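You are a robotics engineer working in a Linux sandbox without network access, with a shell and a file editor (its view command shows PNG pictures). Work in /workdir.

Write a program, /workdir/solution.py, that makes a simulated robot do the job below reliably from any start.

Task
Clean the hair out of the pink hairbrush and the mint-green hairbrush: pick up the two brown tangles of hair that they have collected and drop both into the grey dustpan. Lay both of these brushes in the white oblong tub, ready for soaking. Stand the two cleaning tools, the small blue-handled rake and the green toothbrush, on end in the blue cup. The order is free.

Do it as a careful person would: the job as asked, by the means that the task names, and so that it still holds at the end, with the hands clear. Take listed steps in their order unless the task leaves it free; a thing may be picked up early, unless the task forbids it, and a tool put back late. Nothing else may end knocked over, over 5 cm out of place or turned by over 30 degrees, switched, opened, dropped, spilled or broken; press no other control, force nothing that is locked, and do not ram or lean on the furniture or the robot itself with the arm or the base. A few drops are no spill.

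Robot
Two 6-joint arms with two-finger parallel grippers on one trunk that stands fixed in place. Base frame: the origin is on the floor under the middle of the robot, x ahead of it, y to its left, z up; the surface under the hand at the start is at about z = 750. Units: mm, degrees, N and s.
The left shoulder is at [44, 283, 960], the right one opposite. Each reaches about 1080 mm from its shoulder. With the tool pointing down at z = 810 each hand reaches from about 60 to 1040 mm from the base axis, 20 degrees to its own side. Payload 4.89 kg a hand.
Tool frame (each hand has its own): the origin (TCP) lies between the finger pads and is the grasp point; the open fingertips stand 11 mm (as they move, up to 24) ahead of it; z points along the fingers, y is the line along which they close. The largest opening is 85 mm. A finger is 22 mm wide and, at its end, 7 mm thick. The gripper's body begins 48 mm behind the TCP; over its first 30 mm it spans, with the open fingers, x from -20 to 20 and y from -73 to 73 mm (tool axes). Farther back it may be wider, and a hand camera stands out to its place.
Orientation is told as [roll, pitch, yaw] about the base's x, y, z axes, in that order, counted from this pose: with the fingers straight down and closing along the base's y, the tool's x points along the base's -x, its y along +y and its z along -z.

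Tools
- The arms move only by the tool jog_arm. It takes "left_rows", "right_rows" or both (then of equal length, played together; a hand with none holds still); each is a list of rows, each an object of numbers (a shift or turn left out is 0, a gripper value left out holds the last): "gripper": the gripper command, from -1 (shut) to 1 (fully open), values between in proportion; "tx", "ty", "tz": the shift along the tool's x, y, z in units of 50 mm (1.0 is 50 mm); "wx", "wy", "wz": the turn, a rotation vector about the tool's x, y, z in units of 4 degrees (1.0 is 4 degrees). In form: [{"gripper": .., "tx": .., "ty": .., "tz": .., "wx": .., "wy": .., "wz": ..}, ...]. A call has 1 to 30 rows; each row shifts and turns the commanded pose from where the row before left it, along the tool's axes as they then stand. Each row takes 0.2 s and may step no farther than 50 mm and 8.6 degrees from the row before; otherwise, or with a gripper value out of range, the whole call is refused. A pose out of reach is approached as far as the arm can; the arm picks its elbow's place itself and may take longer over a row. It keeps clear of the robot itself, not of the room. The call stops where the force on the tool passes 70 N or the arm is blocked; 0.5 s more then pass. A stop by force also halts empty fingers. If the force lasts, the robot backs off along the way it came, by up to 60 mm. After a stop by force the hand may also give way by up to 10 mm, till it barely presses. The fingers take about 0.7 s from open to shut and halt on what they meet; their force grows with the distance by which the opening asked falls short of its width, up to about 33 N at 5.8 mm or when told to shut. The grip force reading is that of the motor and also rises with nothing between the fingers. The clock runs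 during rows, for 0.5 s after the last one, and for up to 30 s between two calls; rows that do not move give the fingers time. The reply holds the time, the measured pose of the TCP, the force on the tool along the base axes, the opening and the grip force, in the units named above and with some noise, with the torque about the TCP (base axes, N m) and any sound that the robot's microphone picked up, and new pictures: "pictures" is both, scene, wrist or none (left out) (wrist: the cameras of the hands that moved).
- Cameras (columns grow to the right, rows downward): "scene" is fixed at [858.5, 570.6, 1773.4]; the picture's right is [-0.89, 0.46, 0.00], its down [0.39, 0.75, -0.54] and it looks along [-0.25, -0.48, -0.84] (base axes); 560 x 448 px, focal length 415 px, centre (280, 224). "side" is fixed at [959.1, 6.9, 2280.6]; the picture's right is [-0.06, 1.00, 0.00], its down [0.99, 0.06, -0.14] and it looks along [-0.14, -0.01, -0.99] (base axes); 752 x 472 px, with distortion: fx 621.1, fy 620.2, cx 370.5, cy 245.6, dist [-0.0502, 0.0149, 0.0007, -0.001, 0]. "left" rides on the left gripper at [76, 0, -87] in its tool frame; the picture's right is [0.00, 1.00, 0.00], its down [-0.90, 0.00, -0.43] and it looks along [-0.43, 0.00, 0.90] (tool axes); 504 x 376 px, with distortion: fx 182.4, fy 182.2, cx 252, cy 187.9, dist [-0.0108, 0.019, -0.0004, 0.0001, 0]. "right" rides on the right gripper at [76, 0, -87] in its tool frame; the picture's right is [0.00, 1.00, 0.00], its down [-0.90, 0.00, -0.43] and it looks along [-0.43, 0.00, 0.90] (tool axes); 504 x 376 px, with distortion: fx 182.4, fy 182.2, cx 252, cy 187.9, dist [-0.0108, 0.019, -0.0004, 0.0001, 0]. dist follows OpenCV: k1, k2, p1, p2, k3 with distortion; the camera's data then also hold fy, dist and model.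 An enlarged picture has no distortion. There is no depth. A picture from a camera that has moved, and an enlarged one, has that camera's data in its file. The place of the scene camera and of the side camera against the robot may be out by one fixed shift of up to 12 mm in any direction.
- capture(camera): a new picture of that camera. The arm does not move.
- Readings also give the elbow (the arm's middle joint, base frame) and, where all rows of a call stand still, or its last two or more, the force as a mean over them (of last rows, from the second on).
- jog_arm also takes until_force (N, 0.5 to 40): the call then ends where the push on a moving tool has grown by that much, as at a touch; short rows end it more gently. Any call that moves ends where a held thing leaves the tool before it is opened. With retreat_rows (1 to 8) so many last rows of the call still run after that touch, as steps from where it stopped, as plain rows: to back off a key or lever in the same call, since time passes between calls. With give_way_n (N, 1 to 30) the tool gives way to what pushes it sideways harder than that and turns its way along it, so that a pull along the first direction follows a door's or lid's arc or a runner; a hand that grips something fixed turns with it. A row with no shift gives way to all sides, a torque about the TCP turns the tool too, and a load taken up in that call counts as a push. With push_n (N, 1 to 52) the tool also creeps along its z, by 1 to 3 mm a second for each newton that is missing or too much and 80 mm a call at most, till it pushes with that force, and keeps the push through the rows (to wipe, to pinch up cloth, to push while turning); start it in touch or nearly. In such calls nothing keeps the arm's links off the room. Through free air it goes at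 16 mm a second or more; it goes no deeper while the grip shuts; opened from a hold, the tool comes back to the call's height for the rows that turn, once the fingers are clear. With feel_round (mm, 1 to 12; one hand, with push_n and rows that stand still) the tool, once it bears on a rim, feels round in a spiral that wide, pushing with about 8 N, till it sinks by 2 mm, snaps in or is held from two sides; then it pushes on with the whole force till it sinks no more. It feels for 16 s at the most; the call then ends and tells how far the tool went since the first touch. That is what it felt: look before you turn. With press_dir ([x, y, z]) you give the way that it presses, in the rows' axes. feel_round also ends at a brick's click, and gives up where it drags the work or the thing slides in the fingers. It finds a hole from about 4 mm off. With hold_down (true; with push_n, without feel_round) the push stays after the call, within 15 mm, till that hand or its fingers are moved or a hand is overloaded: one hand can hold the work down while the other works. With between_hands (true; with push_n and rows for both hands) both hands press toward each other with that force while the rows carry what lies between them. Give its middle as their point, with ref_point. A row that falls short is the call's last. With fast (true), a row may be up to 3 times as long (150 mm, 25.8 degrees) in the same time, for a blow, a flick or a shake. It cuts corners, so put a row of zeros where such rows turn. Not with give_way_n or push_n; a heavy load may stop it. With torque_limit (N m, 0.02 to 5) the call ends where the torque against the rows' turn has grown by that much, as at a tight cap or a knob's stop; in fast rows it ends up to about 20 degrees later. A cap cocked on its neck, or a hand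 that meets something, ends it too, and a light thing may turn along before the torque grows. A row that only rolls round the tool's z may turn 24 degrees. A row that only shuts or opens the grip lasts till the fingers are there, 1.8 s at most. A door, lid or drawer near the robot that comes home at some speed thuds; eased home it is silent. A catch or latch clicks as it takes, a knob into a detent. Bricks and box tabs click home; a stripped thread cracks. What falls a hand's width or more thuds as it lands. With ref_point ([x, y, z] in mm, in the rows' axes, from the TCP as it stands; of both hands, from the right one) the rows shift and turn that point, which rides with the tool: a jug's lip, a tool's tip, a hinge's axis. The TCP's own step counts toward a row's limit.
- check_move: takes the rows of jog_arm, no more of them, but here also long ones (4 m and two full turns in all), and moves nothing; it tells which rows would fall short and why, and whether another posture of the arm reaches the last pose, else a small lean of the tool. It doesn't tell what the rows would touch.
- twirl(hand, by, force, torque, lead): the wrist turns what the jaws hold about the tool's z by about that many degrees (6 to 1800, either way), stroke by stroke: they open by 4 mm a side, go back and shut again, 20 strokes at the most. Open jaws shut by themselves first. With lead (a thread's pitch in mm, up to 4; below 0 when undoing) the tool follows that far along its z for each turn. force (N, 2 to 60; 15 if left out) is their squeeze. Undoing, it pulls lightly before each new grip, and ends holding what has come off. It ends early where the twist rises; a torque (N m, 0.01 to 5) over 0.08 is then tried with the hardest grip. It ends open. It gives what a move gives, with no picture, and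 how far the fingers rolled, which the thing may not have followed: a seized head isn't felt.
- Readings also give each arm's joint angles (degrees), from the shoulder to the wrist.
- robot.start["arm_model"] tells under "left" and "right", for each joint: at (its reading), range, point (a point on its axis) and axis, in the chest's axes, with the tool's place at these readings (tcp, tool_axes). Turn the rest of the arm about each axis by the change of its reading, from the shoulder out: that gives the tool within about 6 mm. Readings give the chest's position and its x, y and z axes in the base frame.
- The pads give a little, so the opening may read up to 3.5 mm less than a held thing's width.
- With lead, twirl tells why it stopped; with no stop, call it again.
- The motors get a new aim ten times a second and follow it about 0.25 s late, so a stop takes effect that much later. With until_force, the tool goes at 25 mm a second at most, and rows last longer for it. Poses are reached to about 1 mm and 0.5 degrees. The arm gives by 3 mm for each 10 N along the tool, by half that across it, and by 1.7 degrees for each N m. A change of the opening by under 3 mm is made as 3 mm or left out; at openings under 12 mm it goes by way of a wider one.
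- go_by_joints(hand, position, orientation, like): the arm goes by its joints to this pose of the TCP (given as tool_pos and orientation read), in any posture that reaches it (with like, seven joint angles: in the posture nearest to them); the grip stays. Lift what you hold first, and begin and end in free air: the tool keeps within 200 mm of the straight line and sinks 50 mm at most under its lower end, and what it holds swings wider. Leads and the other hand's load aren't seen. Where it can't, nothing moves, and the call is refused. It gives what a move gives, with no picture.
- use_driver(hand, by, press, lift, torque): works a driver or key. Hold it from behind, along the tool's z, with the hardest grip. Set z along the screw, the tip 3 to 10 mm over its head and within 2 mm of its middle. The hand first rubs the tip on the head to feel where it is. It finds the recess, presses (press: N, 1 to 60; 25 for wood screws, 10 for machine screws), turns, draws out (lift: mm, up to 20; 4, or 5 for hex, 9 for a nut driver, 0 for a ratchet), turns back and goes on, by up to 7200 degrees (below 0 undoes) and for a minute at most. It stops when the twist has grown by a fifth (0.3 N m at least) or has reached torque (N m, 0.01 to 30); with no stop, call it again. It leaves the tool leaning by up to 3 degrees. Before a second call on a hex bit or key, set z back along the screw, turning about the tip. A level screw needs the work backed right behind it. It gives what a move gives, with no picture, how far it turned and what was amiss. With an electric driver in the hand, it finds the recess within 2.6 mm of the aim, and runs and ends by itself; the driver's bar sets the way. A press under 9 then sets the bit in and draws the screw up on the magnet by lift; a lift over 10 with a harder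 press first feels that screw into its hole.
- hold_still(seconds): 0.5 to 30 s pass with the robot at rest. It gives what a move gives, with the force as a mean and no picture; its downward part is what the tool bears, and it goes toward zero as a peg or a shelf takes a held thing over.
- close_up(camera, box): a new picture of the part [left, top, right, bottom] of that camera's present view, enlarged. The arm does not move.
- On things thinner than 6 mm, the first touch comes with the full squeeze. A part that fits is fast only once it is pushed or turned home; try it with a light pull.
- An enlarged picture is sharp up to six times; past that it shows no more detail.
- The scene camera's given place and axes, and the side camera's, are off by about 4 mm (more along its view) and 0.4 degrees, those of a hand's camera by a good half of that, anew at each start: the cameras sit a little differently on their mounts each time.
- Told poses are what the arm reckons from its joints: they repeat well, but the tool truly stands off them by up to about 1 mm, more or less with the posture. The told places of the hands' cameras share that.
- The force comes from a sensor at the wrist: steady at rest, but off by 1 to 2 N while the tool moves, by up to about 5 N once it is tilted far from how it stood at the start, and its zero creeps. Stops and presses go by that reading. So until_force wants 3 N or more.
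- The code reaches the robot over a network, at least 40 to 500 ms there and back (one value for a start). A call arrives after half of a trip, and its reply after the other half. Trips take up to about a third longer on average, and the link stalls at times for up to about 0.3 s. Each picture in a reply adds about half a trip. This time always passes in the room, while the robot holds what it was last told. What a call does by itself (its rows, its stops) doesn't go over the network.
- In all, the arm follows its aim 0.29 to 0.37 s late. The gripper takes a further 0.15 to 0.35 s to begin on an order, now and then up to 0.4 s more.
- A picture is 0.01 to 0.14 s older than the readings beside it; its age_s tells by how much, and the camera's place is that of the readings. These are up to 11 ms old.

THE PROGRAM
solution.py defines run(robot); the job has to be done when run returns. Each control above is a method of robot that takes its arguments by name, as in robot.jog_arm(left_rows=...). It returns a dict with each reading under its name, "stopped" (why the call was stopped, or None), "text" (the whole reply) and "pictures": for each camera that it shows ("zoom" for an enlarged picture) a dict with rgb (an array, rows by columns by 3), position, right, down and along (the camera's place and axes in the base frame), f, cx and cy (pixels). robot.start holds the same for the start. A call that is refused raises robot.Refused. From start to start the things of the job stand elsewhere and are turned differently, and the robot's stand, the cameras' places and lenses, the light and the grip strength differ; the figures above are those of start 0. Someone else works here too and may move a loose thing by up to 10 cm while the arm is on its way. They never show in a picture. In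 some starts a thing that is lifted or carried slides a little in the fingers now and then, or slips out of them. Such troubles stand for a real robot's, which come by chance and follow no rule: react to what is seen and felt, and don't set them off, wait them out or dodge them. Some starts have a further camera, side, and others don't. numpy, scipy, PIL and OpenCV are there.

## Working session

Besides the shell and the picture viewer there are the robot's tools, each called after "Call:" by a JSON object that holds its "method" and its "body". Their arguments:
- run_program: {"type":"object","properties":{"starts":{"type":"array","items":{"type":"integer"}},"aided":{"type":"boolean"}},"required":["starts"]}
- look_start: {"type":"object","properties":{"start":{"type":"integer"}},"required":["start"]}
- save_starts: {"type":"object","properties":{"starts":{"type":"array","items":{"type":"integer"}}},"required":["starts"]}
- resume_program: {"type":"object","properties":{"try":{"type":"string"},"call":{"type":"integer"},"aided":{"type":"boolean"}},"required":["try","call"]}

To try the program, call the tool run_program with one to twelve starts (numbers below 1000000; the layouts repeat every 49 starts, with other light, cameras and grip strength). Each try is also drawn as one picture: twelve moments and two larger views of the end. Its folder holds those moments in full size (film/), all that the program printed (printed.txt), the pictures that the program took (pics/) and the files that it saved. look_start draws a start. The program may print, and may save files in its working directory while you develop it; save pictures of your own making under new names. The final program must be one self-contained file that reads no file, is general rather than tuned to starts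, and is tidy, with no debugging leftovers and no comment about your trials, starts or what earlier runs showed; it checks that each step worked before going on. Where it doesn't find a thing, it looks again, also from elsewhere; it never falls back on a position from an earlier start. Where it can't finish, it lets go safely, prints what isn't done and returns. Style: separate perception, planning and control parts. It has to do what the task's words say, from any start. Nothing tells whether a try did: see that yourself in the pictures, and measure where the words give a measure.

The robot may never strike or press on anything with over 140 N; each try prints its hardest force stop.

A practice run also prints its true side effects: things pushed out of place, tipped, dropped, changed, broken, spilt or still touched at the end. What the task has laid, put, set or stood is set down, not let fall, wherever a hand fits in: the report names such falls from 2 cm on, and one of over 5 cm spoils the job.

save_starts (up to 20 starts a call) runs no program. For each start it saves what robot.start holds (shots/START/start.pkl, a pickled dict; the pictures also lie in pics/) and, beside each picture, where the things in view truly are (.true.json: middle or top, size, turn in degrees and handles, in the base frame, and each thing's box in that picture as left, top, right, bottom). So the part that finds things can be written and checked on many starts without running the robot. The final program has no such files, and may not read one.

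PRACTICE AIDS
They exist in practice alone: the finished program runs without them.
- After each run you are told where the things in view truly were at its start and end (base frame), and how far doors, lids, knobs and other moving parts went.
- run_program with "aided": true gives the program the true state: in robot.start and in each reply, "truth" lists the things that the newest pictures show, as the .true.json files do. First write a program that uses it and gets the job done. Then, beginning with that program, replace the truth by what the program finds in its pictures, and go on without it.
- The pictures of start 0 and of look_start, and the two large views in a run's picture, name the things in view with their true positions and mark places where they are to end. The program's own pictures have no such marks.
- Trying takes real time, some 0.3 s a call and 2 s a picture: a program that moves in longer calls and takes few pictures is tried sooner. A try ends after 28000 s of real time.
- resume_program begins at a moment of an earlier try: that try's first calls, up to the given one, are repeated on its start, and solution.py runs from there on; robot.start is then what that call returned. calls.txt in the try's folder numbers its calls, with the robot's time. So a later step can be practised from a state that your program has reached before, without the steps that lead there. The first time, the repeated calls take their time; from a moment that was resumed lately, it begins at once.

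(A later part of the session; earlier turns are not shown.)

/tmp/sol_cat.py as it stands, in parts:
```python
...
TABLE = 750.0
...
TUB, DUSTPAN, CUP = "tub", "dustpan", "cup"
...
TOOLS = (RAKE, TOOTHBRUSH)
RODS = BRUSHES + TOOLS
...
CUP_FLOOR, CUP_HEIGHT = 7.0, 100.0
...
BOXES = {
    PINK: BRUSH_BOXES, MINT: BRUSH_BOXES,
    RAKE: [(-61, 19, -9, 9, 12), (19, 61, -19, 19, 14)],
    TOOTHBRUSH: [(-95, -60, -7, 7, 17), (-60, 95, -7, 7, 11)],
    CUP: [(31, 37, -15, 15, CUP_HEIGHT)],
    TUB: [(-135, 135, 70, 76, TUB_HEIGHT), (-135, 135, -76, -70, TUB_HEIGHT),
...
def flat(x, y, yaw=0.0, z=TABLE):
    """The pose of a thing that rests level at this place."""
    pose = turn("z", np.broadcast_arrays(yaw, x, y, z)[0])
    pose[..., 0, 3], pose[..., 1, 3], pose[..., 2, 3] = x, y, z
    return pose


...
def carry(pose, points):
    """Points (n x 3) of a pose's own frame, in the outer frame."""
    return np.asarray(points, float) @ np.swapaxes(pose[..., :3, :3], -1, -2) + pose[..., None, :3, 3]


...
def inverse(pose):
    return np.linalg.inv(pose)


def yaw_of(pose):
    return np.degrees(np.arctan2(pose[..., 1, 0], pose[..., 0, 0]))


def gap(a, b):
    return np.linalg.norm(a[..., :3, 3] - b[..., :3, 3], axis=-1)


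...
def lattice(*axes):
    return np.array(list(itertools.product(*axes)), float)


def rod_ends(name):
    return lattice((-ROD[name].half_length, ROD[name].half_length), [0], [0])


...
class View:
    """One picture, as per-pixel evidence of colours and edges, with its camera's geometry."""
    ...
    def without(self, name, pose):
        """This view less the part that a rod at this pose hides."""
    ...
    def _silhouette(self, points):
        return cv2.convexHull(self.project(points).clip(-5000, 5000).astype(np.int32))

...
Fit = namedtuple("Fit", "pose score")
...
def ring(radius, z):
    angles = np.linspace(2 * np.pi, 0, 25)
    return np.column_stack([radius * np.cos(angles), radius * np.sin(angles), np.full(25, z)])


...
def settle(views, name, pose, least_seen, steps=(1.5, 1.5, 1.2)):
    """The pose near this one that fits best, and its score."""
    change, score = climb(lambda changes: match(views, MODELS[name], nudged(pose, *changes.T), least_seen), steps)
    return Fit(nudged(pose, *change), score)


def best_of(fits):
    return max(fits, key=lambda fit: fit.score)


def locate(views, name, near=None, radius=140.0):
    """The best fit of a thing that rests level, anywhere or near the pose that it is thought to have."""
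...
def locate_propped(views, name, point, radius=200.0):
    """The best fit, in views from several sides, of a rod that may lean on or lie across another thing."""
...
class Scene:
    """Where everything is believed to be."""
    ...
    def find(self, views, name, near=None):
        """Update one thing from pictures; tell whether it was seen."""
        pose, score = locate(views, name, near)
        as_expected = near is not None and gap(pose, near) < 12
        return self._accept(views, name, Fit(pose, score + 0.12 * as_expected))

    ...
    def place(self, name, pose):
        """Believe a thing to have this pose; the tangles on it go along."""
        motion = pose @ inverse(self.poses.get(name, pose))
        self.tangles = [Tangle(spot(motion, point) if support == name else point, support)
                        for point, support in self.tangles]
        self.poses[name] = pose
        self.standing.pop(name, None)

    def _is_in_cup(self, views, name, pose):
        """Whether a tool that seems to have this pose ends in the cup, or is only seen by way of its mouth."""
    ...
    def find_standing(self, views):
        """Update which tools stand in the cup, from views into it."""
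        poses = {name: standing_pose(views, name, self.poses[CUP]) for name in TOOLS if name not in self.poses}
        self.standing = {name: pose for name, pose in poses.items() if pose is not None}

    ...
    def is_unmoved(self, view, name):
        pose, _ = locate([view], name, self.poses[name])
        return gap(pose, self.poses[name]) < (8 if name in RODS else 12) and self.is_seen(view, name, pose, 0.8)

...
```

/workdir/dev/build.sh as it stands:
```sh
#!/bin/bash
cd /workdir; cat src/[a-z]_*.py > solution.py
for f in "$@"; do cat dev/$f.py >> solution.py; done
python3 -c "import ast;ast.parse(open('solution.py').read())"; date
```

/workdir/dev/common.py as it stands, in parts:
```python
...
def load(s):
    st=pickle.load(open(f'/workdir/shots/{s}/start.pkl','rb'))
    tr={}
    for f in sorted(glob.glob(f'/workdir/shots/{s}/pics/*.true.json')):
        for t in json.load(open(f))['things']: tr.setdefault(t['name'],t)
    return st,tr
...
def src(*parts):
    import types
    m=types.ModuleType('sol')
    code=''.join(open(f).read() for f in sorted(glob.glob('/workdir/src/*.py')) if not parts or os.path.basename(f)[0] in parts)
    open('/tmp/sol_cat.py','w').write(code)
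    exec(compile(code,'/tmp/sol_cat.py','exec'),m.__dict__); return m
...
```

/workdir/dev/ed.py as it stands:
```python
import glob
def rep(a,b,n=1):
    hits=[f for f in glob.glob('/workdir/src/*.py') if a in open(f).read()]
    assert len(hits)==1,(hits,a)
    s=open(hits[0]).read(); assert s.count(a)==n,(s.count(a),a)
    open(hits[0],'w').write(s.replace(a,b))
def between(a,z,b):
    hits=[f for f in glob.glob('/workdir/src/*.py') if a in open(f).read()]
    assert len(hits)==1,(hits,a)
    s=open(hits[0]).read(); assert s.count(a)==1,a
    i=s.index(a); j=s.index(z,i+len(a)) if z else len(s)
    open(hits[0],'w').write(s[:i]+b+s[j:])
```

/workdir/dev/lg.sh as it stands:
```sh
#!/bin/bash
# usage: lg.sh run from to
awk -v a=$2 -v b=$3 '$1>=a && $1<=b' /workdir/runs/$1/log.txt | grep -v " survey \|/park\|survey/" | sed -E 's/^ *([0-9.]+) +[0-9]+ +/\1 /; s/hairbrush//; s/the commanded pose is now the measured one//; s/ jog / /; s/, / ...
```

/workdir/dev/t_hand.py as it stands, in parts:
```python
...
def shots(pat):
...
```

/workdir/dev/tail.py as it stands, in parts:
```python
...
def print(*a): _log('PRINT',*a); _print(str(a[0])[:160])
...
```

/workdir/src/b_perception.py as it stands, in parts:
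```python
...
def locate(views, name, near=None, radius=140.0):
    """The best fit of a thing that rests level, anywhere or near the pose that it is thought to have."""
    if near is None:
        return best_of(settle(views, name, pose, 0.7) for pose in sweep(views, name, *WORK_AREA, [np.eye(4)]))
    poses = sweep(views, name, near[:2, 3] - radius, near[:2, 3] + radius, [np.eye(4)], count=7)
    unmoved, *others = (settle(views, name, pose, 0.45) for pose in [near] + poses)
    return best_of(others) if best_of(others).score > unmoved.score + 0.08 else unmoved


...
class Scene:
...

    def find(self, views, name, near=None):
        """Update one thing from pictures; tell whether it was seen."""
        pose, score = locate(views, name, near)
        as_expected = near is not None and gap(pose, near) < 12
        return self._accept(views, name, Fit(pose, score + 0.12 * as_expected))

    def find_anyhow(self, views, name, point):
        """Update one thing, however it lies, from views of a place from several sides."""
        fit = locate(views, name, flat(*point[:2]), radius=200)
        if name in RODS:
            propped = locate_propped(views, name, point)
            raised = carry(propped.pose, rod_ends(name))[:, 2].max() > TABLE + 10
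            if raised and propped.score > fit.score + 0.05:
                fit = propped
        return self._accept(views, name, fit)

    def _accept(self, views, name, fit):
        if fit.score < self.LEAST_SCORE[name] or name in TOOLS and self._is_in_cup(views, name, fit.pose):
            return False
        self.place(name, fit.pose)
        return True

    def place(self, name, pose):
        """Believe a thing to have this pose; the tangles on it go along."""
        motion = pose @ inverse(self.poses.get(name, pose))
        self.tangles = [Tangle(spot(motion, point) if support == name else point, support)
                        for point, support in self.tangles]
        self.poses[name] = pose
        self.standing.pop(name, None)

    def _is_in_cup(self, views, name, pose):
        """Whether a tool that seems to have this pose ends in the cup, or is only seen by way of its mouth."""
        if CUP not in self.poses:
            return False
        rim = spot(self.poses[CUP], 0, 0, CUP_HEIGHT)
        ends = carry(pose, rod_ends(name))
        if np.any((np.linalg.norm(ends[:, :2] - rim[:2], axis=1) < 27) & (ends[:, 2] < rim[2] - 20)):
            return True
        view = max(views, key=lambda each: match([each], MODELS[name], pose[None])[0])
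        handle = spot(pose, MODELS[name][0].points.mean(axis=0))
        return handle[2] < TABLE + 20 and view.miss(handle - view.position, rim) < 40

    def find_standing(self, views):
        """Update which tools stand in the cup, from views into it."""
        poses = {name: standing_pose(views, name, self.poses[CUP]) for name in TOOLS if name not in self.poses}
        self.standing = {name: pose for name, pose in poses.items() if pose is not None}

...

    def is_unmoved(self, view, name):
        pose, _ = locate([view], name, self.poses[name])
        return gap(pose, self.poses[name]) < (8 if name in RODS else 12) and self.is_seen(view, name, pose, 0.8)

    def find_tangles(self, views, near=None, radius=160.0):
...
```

View /workdir/viz/s.png

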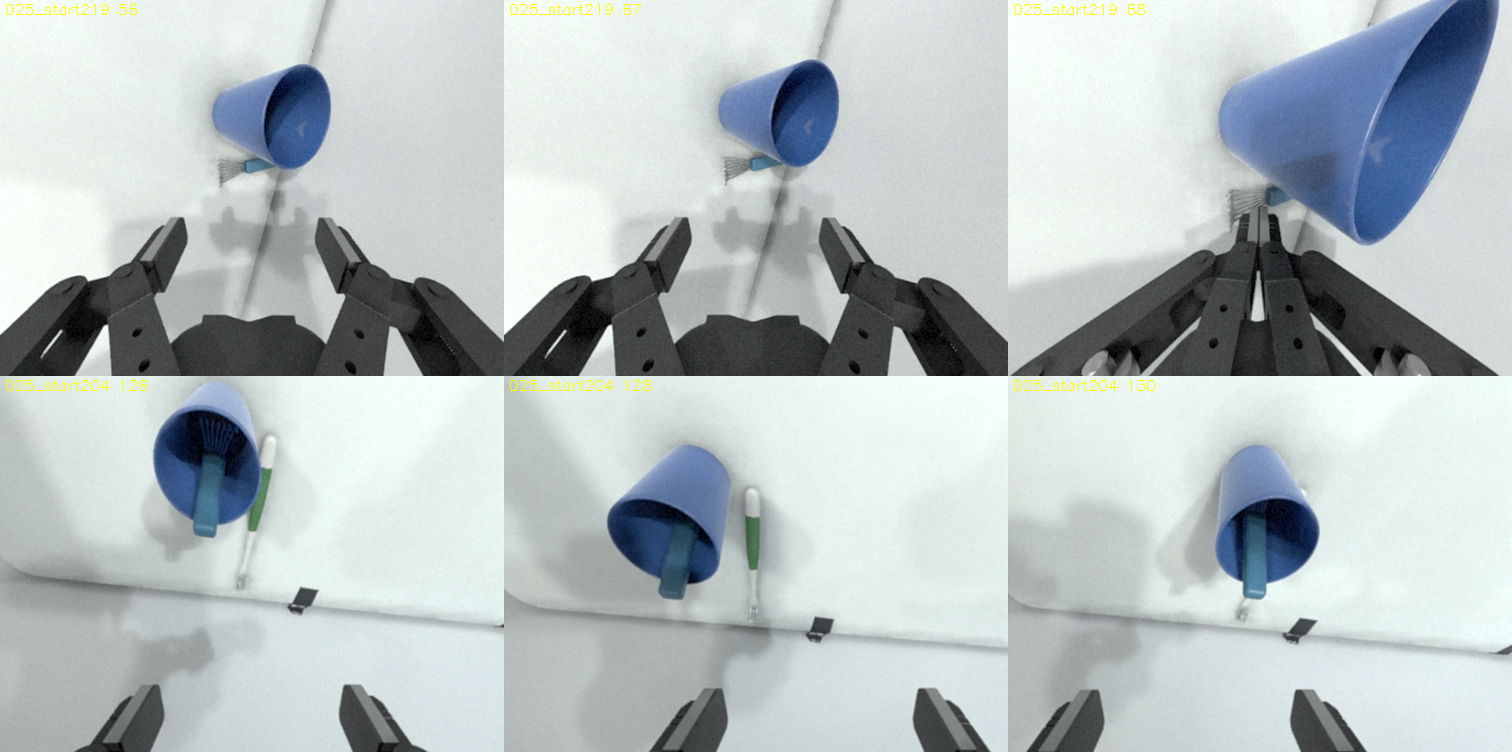

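```bash
cd /workdir/dev; cat common.py | head -40; cat > /tmp/e2.py <<'EOF'
from ed import *
between('''    def without(self, name, pose):''','''        view = copy.copy(self)''','''    def without(self, name, pose):
        """This view less the part that the cup or a rod at this pose hides."""
        if name == CUP:
            parts = [np.vstack([ring(28, 0), ring(39, CUP_HEIGHT)])]
        else:
            parts = [lattice((x0 - 3, x1 + 3), (y0 - 2, y1 + 2), (0, top)) for x0, x1, y0, y1, top in BOXES[name]]
        clear = np.ones(self.rays.shape[:2], np.float32)
        for corners in parts:
            cv2.fillConvexPoly(clear, self._silhouette(carry(pose, corners)), 0)
''')
EOF
PYTHONPATH=.:$PYTHONPATH python3 /tmp/e2.py; ./build.sh; grep -n "camera_errors\|camera {" ../runs/022_start108/log.txt | head -2; ls ../runs | grep -c "^0\(19\|2\)"
```

```text
import pickle, json, glob, numpy as np, cv2, os
def load(s):
    st=pickle.load(open(f'/workdir/shots/{s}/start.pkl','rb'))
    tr={}
    for f in sorted(glob.glob(f'/workdir/shots/{s}/pics/*.true.json')):
        for t in json.load(open(f))['things']: tr.setdefault(t['name'],t)
    return st,tr
def sheet(ims,cols,path,scale=1):
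    h=max(i.shape[0] for i in ims); w=max(i.shape[1] for i in ims)
    rows=(len(ims)+cols-1)//cols
    o=np.zeros((rows*h,cols*w,3),np.uint8)
    for k,i in enumerate(ims):
        if i.ndim==2: i=np.dstack([i]*3)
        o[k//cols*h:k//cols*h+i.shape[0],k%cols*w:k%cols*w+i.shape[1]]=i
    if scale!=1: o=cv2.resize(o,None,fx=scale,fy=scale,interpolation=cv2.INTER_AREA if scale<1 else cv2.INTER_CUBIC)
    cv2.imwrite(path,o[...,::-1])
def proj(p,X):
    d=np.asarray(X,float)-p['position']; z=d@p['along']
    return np.stack([p['cx']+p['f']*(d@p['right'])/z,p['cy']+p['f']*(d@p['down'])/z],-1)
def rect(p,c,yaw,z,L,W,res):
    a=np.radians(yaw); u,v=np.meshgrid(np.arange(-L,L+1e-6,res),np.arange(W,-W-1e-6,-res))
    X=np.dstack([c[0]+u*np.cos(a)-v*np.sin(a),c[1]+u*np.sin(a)+v*np.cos(a),np.full(u.shape,z)])
    m=(proj(p,X)-0.5).astype(np.float32)
    im=p['rgb'].astype(np.float32); im=im/np.median(im.reshape(-1,3)/(im.mean(2).reshape(-1,1)+1e-3),0)
    ok=cv2.remap(np.ones(im.shape[:2],np.float32),m,None,cv2.INTER_LINEAR)
    return cv2.remap(im,m,None,cv2.INTER_CUBIC),ok
def grid(im,L,W,res,step=10):
    im=np.clip(im,0,255).astype(np.uint8).copy()
    for x in range(-L//step*step,L+1,step):
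        for y in range(-W//step*step,W+1,step):
            cv2.circle(im,(int(round((x+L)/res)),int(round((W-y)/res))),2 if x%50==0 and y%50==0 else 0,(255,255,0) if (x or y) else (255,0,0),-1)
    return im
NAMES={'pink hairbrush':'pink hairbrush','mint hairbrush':'mint hairbrush','rake':'brush-cleaning rake','toothbrush':'old toothbrush','tub':'soaking tub','dustpan':'dustpan','cup':'plastic cup'}
def src(*parts):
    import types
    m=types.ModuleType('sol')
    code=''.join(open(f).read() for f in sorted(glob.glob('/workdir/src/*.py')) if not parts or os.path.basename(f)[0] in parts)
    open('/tmp/sol_cat.py','w').write(code)
    exec(compile(code,'/tmp/sol_cat.py','exec'),m.__dict__); return m
def err(m,n,pose,t):
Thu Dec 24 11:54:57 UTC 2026
1:   0.0    0 camera {'left': [0.9, 0.3, 0.1], 'right': [0.8, -0.3, -1.6]}
80
```

```bash
cd /workdir/dev; cat > t_mask.py <<'EOF'
from common import *
import sys,ast
m=src()
def views_of(run):
    S=pickle.load(open(run+'/shots.pkl','rb'))
    ce=ast.literal_eval(open(run+'/log.txt').readline().split('camera ')[1])
    def V(i):
        p=S[i]; return m.View({**p,'position':p['position']-p['tool'][:3,:3]@ce[p['cam']]},p['tool'],p['opening'])
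    return S,V
if __name__=='__main__':
  runs=sorted(glob.glob('../runs/019*')+glob.glob('../runs/02[0-2]*'))[int(sys.argv[1])::2]
  for run in runs:
    S,V=views_of(run); idx=[i for i,p in enumerate(S) if p['tag']=='survey'][-4:]
    vs=[V(i) for i in idx]; cup=m.locate(vs,m.CUP).pose; ms=[v.without(m.CUP,cup) for v in vs]
    out=[]
    for n in m.TOOLS:
        f=m.locate(ms,n); out.append('%s %.2f d%d'%(n[:4],f.score,m.gap(f.pose,cup)))
    idx=[i for i,p in enumerate(S) if 'look_into_cup' in p['tag']][-6:][1::2]
    vs=[V(i) for i in idx]; ms=[v.without(m.CUP,cup) for v in vs]
    for n in m.TOOLS:
        f=m.locate(ms,n,cup,200); out.append('near %s %.2f (%.2f) d%d'%(n[:4],f.score,m.locate(vs,n,cup,200).score,m.gap(f.pose,cup)))
    print(run[8:],*out,flush=True)
EOF
(timeout 560 python3 t_mask.py 0 > /tmp/m0.txt &  timeout 560 python3 t_mask.py 1 > /tmp/m1.txt; wait); cat /tmp/m0.txt /tmp/m1.txt
```

```text
019_start1 rake 0.16 d158 toot 0.30 d165 near rake 0.10 (0.22) d139 near toot 0.06 (0.19) d8
019_start13 rake 0.15 d206 toot 0.30 d627 near rake 0.24 (0.22) d76 near toot 0.22 (0.22) d213
019_start15 rake 0.20 d136 toot 0.30 d329 near rake 0.13 (0.25) d146 near toot 0.20 (0.20) d165
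019_start23 rake 0.15 d699 toot 0.29 d522 near rake 0.13 (0.24) d160 near toot 0.31 (0.23) d129
019_start29 rake 0.15 d313 toot 0.30 d368 near rake 0.21 (0.19) d216 near toot 0.48 (0.48) d212
019_start5 rake 0.16 d764 toot 0.32 d669 near rake 0.14 (0.17) d127 near toot 0.24 (0.24) d149
020_start49 rake 0.15 d587 toot 0.28 d455 near rake 0.20 (0.24) d113 near toot 0.22 (0.23) d152
020_start52 rake 0.17 d921 toot 0.30 d163 near rake 0.19 (0.22) d208 near toot 0.42 (0.43) d208
020_start55 rake 0.15 d206 toot 0.31 d183 near rake 0.18 (0.21) d228 near toot 0.33 (0.33) d220
020_start58 rake 0.15 d414 toot 0.28 d347 near rake 0.17 (0.20) d190 near toot 0.48 (0.48) d220
020_start61 rake 0.16 d275 toot 0.28 d811 near rake 0.14 (0.22) d151 near toot 0.25 (0.25) d168
020_start66 rake 0.17 d428 toot 0.30 d287 near rake 0.26 (0.26) d234 near toot 0.45 (0.45) d223
021_start56 rake 0.16 d804 toot 0.32 d755 near rake 0.21 (0.23) d79 near toot 0.41 (0.23) d90
021_start70 rake 0.17 d355 toot 0.32 d749 near rake 0.15 (0.22) d91 near toot 0.27 (0.27) d147
021_start73 rake 0.16 d702 toot 0.30 d213 near rake 0.20 (0.17) d236 near toot 0.43 (0.43) d234
021_start76 rake 0.16 d546 toot 0.30 d583 near rake 0.28 (0.26) d7 near toot 0.51 (0.22) d42
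021_start79 rake 0.16 d389 toot 0.30 d388 near rake 0.16 (0.16) d186 near toot 0.24 (0.24) d68
021_start82 rake 0.15 d282 toot 0.29 d142 near rake 0.20 (0.20) d206 near toot 0.48 (0.48) d216
022_start101 rake 0.16 d315 toot 0.29 d313 near rake 0.19 (0.18) d153 near toot 0.43 (0.43) d212
022_start106 rake 0.17 d633 toot 0.33 d250 near rake 0.25 (0.20) d73 near toot 0.19 (0.18) d230
022_start111 rake 0.15 d625 toot 0.31 d271 near rake 0.26 (0.26) d73 near toot 0.24 (0.24) d244
022_start69 rake 0.16 d199 toot 0.32 d805 near rake 0.01 (0.18) d4 near toot 0.14 (0.17) d56
022_start77 rake 0.25 d112 toot 0.31 d437 near rake 0.17 (0.24) d64 near toot 0.26 (0.25) d137
022_start98 rake 0.15 d322 toot 0.30 d357 near rake 0.18 (0.24) d111 near toot 0.33 (0.23) d95
019_start10 rake 0.14 d883 toot 0.29 d895 near rake 0.11 (0.20) d44 near toot 0.15 (0.18) d56
019_start14 rake 0.15 d209 toot 0.31 d456 near rake 0.16 (0.22) d123 near toot 0.14 (0.18) d38
019_start19 rake 0.17 d680 toot 0.31 d390 near rake 0.17 (0.26) d65 near toot 0.23 (0.23) d207
019_start25 rake 0.16 d299 toot 0.31 d217 near rake 0.20 (0.18) d35 near toot 0.56 (0.26) d35
019_start31 rake 0.36 d95 toot 0.29 d491 near rake 0.20 (0.09) d91 near toot 0.25 (0.25) d149
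019_start8 rake 0.15 d653 toot 0.31 d258 near rake 0.13 (0.24) d130 near toot 0.21 (0.21) d276
020_start51 rake 0.18 d252 toot 0.34 d280 near rake 0.10 (0.24) d67 near toot 0.18 (0.15) d69
020_start53 rake 0.20 d97 toot 0.34 d207 near rake 0.21 (0.21) d45 near toot 0.32 (0.27) d66
020_start56 rake 0.31 d127 toot 0.30 d750 near rake 0.27 (0.20) d119 near toot 0.40 (0.24) d93
020_start60 rake 0.16 d242 toot 0.30 d838 near rake 0.18 (0.25) d233 near toot 0.24 (0.24) d208
020_start65 rake 0.18 d390 toot 0.32 d389 near rake 0.11 (0.23) d92 near toot 0.34 (0.24) d64
020_start67 rake 0.16 d393 toot 0.32 d370 near rake 0.30 (0.24) d136 near toot 0.22 (0.25) d131
021_start69 rake 0.16 d201 toot 0.31 d866 near rake 0.03 (0.21) d6 near toot 0.19 (0.19) d216
021_start71 rake 0.25 d120 toot 0.32 d356 near rake 0.13 (0.20) d100 near toot 0.25 (0.25) d224
021_start75 rake 0.17 d555 toot 0.31 d171 near rake 0.14 (0.21) d149 near toot 0.29 (0.29) d170
021_start77 rake 0.22 d113 toot 0.31 d463 near rake 0.13 (0.24) d198 near toot 0.49 (0.26) d36
021_start81 rake 0.16 d332 toot 0.29 d881 near rake 0.17 (0.18) d232 near toot 0.25 (0.25) d177
021_start83 rake 0.25 d118 toot 0.31 d313 near rake 0.15 (0.28) d112 near toot 0.26 (0.23) d111
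022_start103 rake 0.16 d671 toot 0.33 d650 near rake 0.13 (0.18) d134 near toot 0.30 (0.30) d139
022_start108 rake 0.15 d337 toot 0.30 d233 near rake 0.13 (0.17) d45 near toot 0.05 (0.21) d13
022_start113 rake 0.15 d293 toot 0.32 d629 near rake 0.14 (0.25) d142 near toot 0.24 (0.24) d196
022_start76 rake 0.16 d517 toot 0.31 d524 near rake 0.17 (0.18) d130 near toot 0.36 (0.36) d124
022_start82 rake 0.16 d360 toot 0.29 d612 near rake 0.18 (0.23) d204 near toot 0.43 (0.44) d209
022_start99 rake 0.16 d431 toot 0.32 d607 near rake 0.08 (0.20) d80 near toot 0.12 (0.18) d97
```

```bash
cd /workdir/dev; cat > /tmp/e3.py <<'EOF'
from ed import *
rep('''    unmoved, *others = (settle(views, name, pose, 0.45) for pose in [near] + poses)
    return best_of(others) if best_of(others).score > unmoved.score + 0.08 else unmoved
''','''    unmoved = settle(views, name, near, 0.45)
    other = best_of(settle(views, name, pose, 0.6 if name in TOOLS else 0.45) for pose in poses)
    return other if other.score > unmoved.score + 0.08 else unmoved
''')
between('''    def find(self, views, name, near=None):''','''    def place(self, name, pose):''','''    def find(self, views, name, near=None):
        """Update one thing from pictures; tell whether it was seen."""
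        pose, score = locate(self._past_cup(views, name), name, near)
        as_expected = near is not None and gap(pose, near) < 12
        return self._accept(name, Fit(pose, score + 0.12 * as_expected))

    def find_anyhow(self, views, name, point):
        """Update one thing, however it lies, from views of a place from several sides."""
        fit = locate(self._past_cup(views, name), name, flat(*point[:2]), radius=200)
        if name in RODS:
            propped = locate_propped(views, name, point)
            raised = carry(propped.pose, rod_ends(name))[:, 2].max() > TABLE + 10
            if raised and propped.score > fit.score + 0.05:
                fit = propped
        return self._accept(name, fit)

    def _past_cup(self, views, name):
        """The views in which to look for a thing: a rod may lie partly behind the cup."""
        return [view.without(CUP, self.poses[CUP]) for view in views] if name in RODS and CUP in self.poses else views

    def _accept(self, name, fit):
        if fit.score < self.LEAST_SCORE[name] or name in TOOLS and self._ends_in_cup(name, fit.pose):
            return False
        self.place(name, fit.pose)
        return True

''')
between('''    def _is_in_cup(self, views, name, pose):''','''    def find_standing(self, views):''','''    def _ends_in_cup(self, name, pose):
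        ends = carry(inverse(self.poses[CUP]) @ pose, rod_ends(name)) if CUP in self.poses else []
        return any(np.hypot(x, y) < 27 and z < CUP_HEIGHT - 20 for x, y, z in ends)

''')
rep('''    def is_unmoved(self, view, name):
        pose, _ = locate([view], name, self.poses[name])
''','''    def is_unmoved(self, view, name):
        [view] = self._past_cup([view], name)
        pose, _ = locate([view], name, self.poses[name])
''')
EOF
PYTHONPATH=.:$PYTHONPATH python3 /tmp/e3.py; ./build.sh; python3 lint.py; cat > /tmp/t3.py <<'EOF'
from t_mask import *
for run,n,ids in(('025_start219',m.RAKE,[56,67,69]),):
    S,V=views_of('../runs/'+run)
    for i in ids:
        sc=m.Scene(); sc.poses=dict(S[i]['poses']); v=V(i)
        print(i,m.locate(sc._past_cup([v],n),n,sc.poses[n]).score,sc.find([v],n,sc.poses[n]),sc.poses[n][:3,3].round(),m.yaw_of(sc.poses[n]))
    sc.poses=dict(S[68]['poses']); print(sc.is_unmoved(V(68),n))
S,V=views_of('../runs/025_start204'); n=m.TOOTHBRUSH
sc=m.Scene(); sc.poses=dict(S[130]['poses']); vs=[V(i) for i in(126,128,130)]
print(m.locate(sc._past_cup(vs,n),n,m.flat(1070,-270),200).score,sc.find_anyhow(vs,n,np.array([1070,-270,750.])),sc.poses[n][:3,3].round())
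EOF
PYTHONPATH=.:$PYTHONPATH python3 /tmp/t3.py; grep -n "PRINT\|SABOT" ../runs/025_start211/log.txt | head -7;  grep -n "PRINT\|SABOT" ../runs/025_start166/log.txt | head -7; grep -c draw_nearer ../runs/025*/log.txt
```

```text
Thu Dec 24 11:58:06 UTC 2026
unused []
unknown set()
unused in update {'goal'}
long [] lines 1877
56 0.8450869852339847 True [1089. -129.  750.] -163.60896645120002
67 0.9179829880458942 True [1090. -129.  750.] -163.7897468928
69 0.9039699079353535 True [1089. -129.  750.] -164.2006969344
True
0.7176880456639514 True [1073. -271.  750.]
171: 280.0  618 SABOTAGE rake
174: 285.4  626 PRINT rake: it is not in the fingers
208: 323.6  716 PRINT rake: there is no way to take it
269: 443.1  957 SABOTAGE toothbrush
272: 446.9  963 PRINT toothbrush: it is not in the fingers
326: 531.9 1174 PRINT toothbrush: the toothbrush didn't come along
436: 677.8 1530 PRINT rake: there is no way to take it
162: 310.6  687 SABOTAGE rake
165: 314.7  693 PRINT rake: it is not in the fingers
201: 377.5  821 PRINT rake: the hand was stopped short
320: 559.6 1162 SABOTAGE toothbrush
323: 564.6 1168 PRINT toothbrush: it is not in the fingers
437: 741.2 1520 PRINT The job is done.
../runs/025_start165/log.txt:0
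../runs/025_start166/log.txt:30
../runs/025_start196/log.txt:20
../runs/025_start203/log.txt:0
../runs/025_start204/log.txt:42
../runs/025_start211/log.txt:20
../runs/025_start219/log.txt:32
../runs/025_start230/log.txt:16
```

```bash
cd /workdir/runs; for f in 025*/log.txt; do awk -v f=$f '/draw_nearer\/press_on \[/{print f,$0} /capture .* draw_nearer shot/{flag=1;next} flag&&/locate|TRUTH|PRINT/{print f, $0; if(/locate/) flag=0}' $f; done | sed 's/  */ /g; s/\/log.txt//' | cut -c1-150; cd ../dev; ./lg.sh 025_start211 505 620 170 | grep -v "locate \(tub\|dust\|mint\|pink\|cup\)\|tangles"; ./lg.sh 025_start166 360 380
```

```text
025_start166 451.6 965 #173 jog r 3 draw_nearer/press_on [1108.3, -313.9, 770.8] [-50, 0, 95] w 0.0 F [0.3, -1.3, 5.5] 
025_start166 453.1 975 #174 jog r 17 draw_nearer/press_on [1016.9, -405.2, 770.5] [-50, 0, 95] w 0.0 F [0.6, 0.3, 6.9] 
025_start166 462.1 986 TRUTH brush-cleaning rake ([994.0, -421.0, 757.0], 164.0, 0)
025_start166 462.1 986 TRUTH plastic cup ([1075.0, -240.0, 800.0], 86.0, 0)
025_start166 462.1 986 locate rake [ 994. -423. 750.] 164 score 1.00 err -0.6 1.4 0.2
025_start166 627.1 1303 #253 jog r 3 draw_nearer/press_on [1076.0, -387.1, 776.8] [0, -30, 1] w 0.0 F [-0.9, -1.1, 5.5] 
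025_start166 628.7 1312 #254 jog r 17 draw_nearer/press_on [952.3, -353.0, 776.7] [-1, -30, 2] w 0.0 F [3.7, -2.0, 5.8] 
025_start166 637.4 1321 TRUTH old toothbrush ([982.0, -407.0, 758.0], -50.0, 0)
025_start166 637.4 1322 locate toothbrush [ 984. -407. 750.] 131 score 0.81 err -1.9 -1.6 0.9
025_start196 409.9 909 #175 jog r 3 draw_nearer/press_on [1038.9, -236.2, 777.6] [30, 0, -80] w 0.0 F [-0.5, -0.1, 5.3] 
025_start196 411.3 917 #176 jog r 17 draw_nearer/press_on [926.3, -171.0, 777.4] [30, 0, -80] w 0.0 F [1.5, -1.6, 4.8] 
025_start196 420.0 925 TRUTH brush-cleaning rake ([976.0, -176.0, 756.0], 172.0, 179)
025_start196 420.0 927 locate rake [ 974. -177. 750.] 172 score 0.90 err 1.6 1.6 -0.1
025_start196 569.6 1218 #255 jog r 3 draw_nearer/press_on [1061.2, -194.8, 772.0] [36, 0, -76] w 0.0 F [-2.0, -0.7, 6.3] 
025_start196 571.0 1226 #256 jog r 17 draw_nearer/press_on [936.6, -161.5, 772.1] [36, 0, -76] w 0.0 F [2.7, -1.3, 5.3] 
025_start196 579.7 1234 TRUTH old toothbrush ([982.0, -119.0, 758.0], 26.0, 0)
025_start196 579.7 1234 locate toothbrush [ 983. -119. 750.] -155 score 0.85 err -0.9 1.0 -1.0
025_start204 36.9 82 #15 jog r 3 draw_nearer/press_on [969.7, -128.3, 789.4] [0, -20, 18] w 0.0 F [-0.7, -1.5, 7.2] 
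025_start204 38.3 92 #16 jog r 17 draw_nearer/press_on [845.7, -94.2, 789.1] [0, -20, 17] w 0.0 F [3.3, -1.6, 5.8] 
025_start204 47.9 102 TRUTH round hair tangle ([982.0, -63.0, 781.0], None, None)
025_start204 47.9 102 TRUTH pink hairbrush ([891.0, -84.0, 764.0], 12.0, 0)
025_start204 47.9 104 locate pink hairbrush [892. -85. 750.] 12 score 0.91 err 0.5 -0.9 -0.5
025_start204 127.8 330 #56 jog l 3 draw_nearer/press_on [1050.4, 175.9, 803.5] [-11, 28, 139] w 0.0 F [-1.1, -1.9, 4.5] 
025_start204 129.3 339 #57 jog l 17 draw_nearer/press_on [924.6, 210.3, 802.9] [-11, 28, 139] w 0.0 F [0.7, -1.7, 5.9] 
025_start204 138.0 351 TRUTH long hair tangle ([937.0, 154.0, 794.0], None, None)
025_start204 138.0 351 TRUTH mint hairbrush ([936.0, 122.0, 764.0], 99.0, 0)
025_start204 138.0 352 locate mint hairbrush [938. 124. 750.] 98 score 0.74 err 2.0 -2.4 -1.0
025_start204 386.6 937 #171 jog r 3 draw_nearer/press_on [1056.2, -224.2, 775.6] [0, -35, -24] w 0.0 F [-1.4, -2.4, 6.5] 
025_start204 388.1 946 #172 jog r 17 draw_nearer/press_on [965.5, -133.6, 775.3] [0, -36, -24] w 0.0 F [3.9, -4.6, 5.2] 
025_start204 396.8 954 TRUTH brush-cleaning rake ([971.0, -200.0, 757.0], -71.0, 0)
025_start204 396.8 954 locate rake [ 972. -200. 750.] -70 score 0.89 err 0.3 0.6 0.7
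025_start204 405.4 973 #181 jog r 3 draw_nearer/press_on [996.7, -193.0, 776.0] [0, -20, 14] w 0.0 F [-1.0, -1.1, 6.2] 
025_start204 406.9 981 #182 jog r 17 draw_nearer/press_on [874.0, -160.4, 775.9] [0, -20, 13] w 0.0 F [4.3, -2.3, 5.6] 
025_start204 415.6 989 TRUTH brush-cleaning rake ([916.0, -213.0, 757.0], -34.0, 0)
025_start204 415.6 990 locate rake [ 917. -213. 750.] -34 score 0.96 err 0.8 0.4 -0.1
025_start211 521.9 1157 #223 jog r 3 draw_nearer/press_on [1058.0, -240.9, 782.7] [30, 0, -79] w 0.0 F [-1.2, 0.5, 5.4] 
025_start211 523.3 1165 #224 jog r 17 draw_nearer/press_on [934.7, -208.1, 772.0] [31, 0, -79] w 0.0 F [3.2, -0.2, 6.7] 
025_start211 531.9 1173 TRUTH old toothbrush ([1088.0, -218.0, 758.0], 26.0, 11)
025_start211 531.9 1174 locate toothbrush [1091. -217. 750.] -154 score 0.65 err -3.7 0.1 0.1
025_start211 607.4 1377 #260 jog r 3 draw_nearer/press_on [1075.3, -238.9, 769.4] [-50, 0, 66] w 0.0 F [-1.1, -0.7, 5.2] 
025_start211 608.8 1385 #261 jog r 13 draw_nearer/press_on [1024.5, -152.3, 769.6] [-50, 0, 66] w 0.0 F [0.2, -0.4, 5.5] 
025_start211 616.8 1395 TRUTH old toothbrush ([1036.0, -130.0, 758.0], 15.0, 0)
025_start211 616.8 1395 locate toothbrush [1038. -130. 750.] -165 score 0.80 err -2.0 0.2 0.5
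025_start219 94.8 275 #44 jog l 3 draw_nearer/press_on [856.1, 145.9, 802.9] [0, 0, -18] w 0.0 F [-1.6, -0.6, 5.7] 
025_start219 96.2 283 #45 jog l 17 draw_nearer/press_on [744.1, 210.2, 802.8] [0, 0, -18] w 0.0 F [2.1, -1.4, 5.9] 
025_start219 104.7 293 TRUTH long hair tangle ([794.0, 210.0, 794.0], None, None)
025_start219 104.7 293 TRUTH mint hairbrush ([825.0, 200.0, 764.0], 173.0, 0)
025_start219 104.7 293 locate mint hairbrush [828. 200. 750.] 173 score 0.64 err -3.1 -0.1 0.3
025_start230 48.6 98 #20 jog l 3 draw_nearer/press_on [897.9, 84.4, 803.6] [0, -10, -20] w 0.0 F [-0.5, -0.2, 6.3] 
025_start230 50.3 108 #21 jog l 17 draw_nearer/press_on [768.9, 84.1, 803.4] [0, -11, -20] w 0.0 F [0.9, 0.0, 5.1] 
025_start230 59.4 120 TRUTH long hair tangle ([817.0, 89.0, 794.0], None, None)
025_start230 59.4 120 TRUTH mint hairbrush ([848.0, 84.0, 764.0], -179.0, 0)
025_start230 59.4 122 locate mint hairbrush [852. 86. 750.] 179 score 0.54 err -3.6 -2.1 -2.4
516.7 #219 capture right draw_nearer/press_on shot 83
516.7 locate toothbrush [1104. -218.  750.] -153 score 0.84 err -2.0 0.4 0.4
516.7 #220 r 5 draw_nearer/press_on/hover [1048.7 -241.7 801.2] [30 0 -79] w 0.0 F [-0.5 1.6 0.6] 
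519.3 #221 capture right draw_nearer/press_on shot 84
519.3 #222 r 5 draw_nearer/press_on/feel [1058.1 -240.7 782.8] [30 0 -79] w 0.0 F [0.0 1.2 1.8] 
521.9 #223 r 3 draw_nearer/press_on [1058.0 -240.9 782.7] [30 0 -79] w 0.0 F [-1.2 0.5 5.4] 
523.3 #224 r 17 draw_nearer/press_on [934.7 -208.1 772.0] [31 0 -79] w 0.0 F [3.2 -0.2 6.7] 
527.4 #225 r 8 draw_nearer/withdraw [893.4 -213.9 876.3] [30 0 -79] w 0.0 F [0.2 1.1 -0.1] 
529.9 #226 r 1 draw_nearer [893.3 -213.9 876.6] [29 0 -79] w 85.2 F [-0.2 1.1 -0.5] 
531.9 #227 capture right draw_nearer shot 85
531.9 TRUTH old toothbrush ([1088.0 -218.0 758.0] 26.0 11)
531.9 locate toothbrush [1091. -217.  750.] -154 score 0.65 err -3.7 0.1 0.1
531.9 PRINT toothbrush: the toothbrush didn't come along
543.3 locate rake [1136. -370.  750.] 170 score 0.29 err 1.2 -0.4 3.0
543.3 locate toothbrush [1089. -216.  750.] -154 score 0.63 err -2.1 -1.2 0.2
543.3 locate rake [1136. -370.  750.] 170 score 0.29 err 1.2 -0.4 3.0
543.3 locate rake [ 731. -392.  750.] 97 score 0.23 err 390.8 111.7 -69.8
543.3 locate rake [750. 386. 750.] 163 score 0.22 err 547.0 -650.3 -4.4
543.3 locate rake [1214. -191.  750.] 111 score 0.19 err -34.7 -193.1 -56.4
570.5 locate rake [1136. -370.  750.] 167 score 0.84 err 1.3 -0.9 0.1
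570.5 propped rake [1138. -370.  748.] 167 pitch 1 score 0.86 err -0.6 -1.6 -0.1
585.8 locate toothbrush [1090. -216.  750.] -153 score 0.84 err -2.8 -0.6 0.7
585.8 propped toothbrush [1091. -217.  747.] -154 pitch -2 score 0.86 err -2.9 0.3 -0.3
585.8 #255 r 9 draw_nearer/press_on [1017.9 -212.6 853.7] [-50 0 66] w 85.2 F [-0.5 0.7 0.4] 
601.9 #256 capture right draw_nearer/press_on shot 102
601.9 locate toothbrush [1089. -217.  750.] -154 score 0.81 err -1.4 -0.5 0.2
601.9 #257 r 5 draw_nearer/press_on/hover [1061.5 -233.2 784.2] [-50 0 66] w 0.0 F [-1.3 0.6 1.5] 
605.0 #258 capture right draw_nearer/press_on shot 103
605.0 #259 r 5 draw_nearer/press_on/feel [1074.6 -238.4 770.2] [-50 0 66] w 0.0 F [-1.1 0.4 0.7] 
607.4 #260 r 3 draw_nearer/press_on [1075.3 -238.9 769.4] [-50 0 66] w 0.0 F [-1.1 -0.7 5.2] 
608.8 #261 r 13 draw_nearer/press_on [1024.5 -152.3 769.6] [-50 0 66] w 0.0 F [0.2 -0.4 5.5] 
612.2 #262 r 8 draw_nearer/withdraw [967.0 -127.0 851.5] [-50 0 66] w 0.0 F [-0.6 1.1 0.7] 
614.6 #263 r 1 draw_nearer [966.9 -126.8 851.2] [-50 0 66] w 85.2 F [-1.1 1.4 0.4] 
616.8 #264 capture right draw_nearer shot 104
616.8 TRUTH old toothbrush ([1036.0 -130.0 758.0] 15.0 0)
616.8 locate toothbrush [1038. -130.  750.] -165 score 0.80 err -2.0 0.2 0.5
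616.8 #265 r 9 pick_up [989.0 -143.0 876.9] [0 -30 15] w 85.2 F [-1.0 1.7 -0.4] 
371.4 #140 capture right draw_nearer/press_on shot 48
371.4 locate rake [1079. -331.  750.] 166 score 0.99 err -1.0 1.5 -0.0
371.4 #141 r 5 draw_nearer/press_on/hover [1083.2 -317.5 783.9] [-50 0 95] w 0.0 F [-0.4 -1.1 2.0] 
374.8 #142 capture right draw_nearer/press_on shot 49
374.8 #143 r 5 draw_nearer/press_on/feel [1088.7 -316.9 781.6] [-50 0 95] w 0.0 F [1.0 -0.9 3.8] stopped in row 4 (right hand): the force on the tool changed by as much as was asked; the com
377.5 PRINT rake: the hand was stopped short
377.5 #144 r 7 let_go_safely/withdraw [1035.8 -322.0 852.2] [-50 0 95] w 0.0 F [0.2 -1.2 1.3] 
```

```bash
cd /workdir; mkdir -p bak/v026; cp src/* bak/v026/; dev/build.sh tail
```

```text
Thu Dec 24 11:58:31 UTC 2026
```

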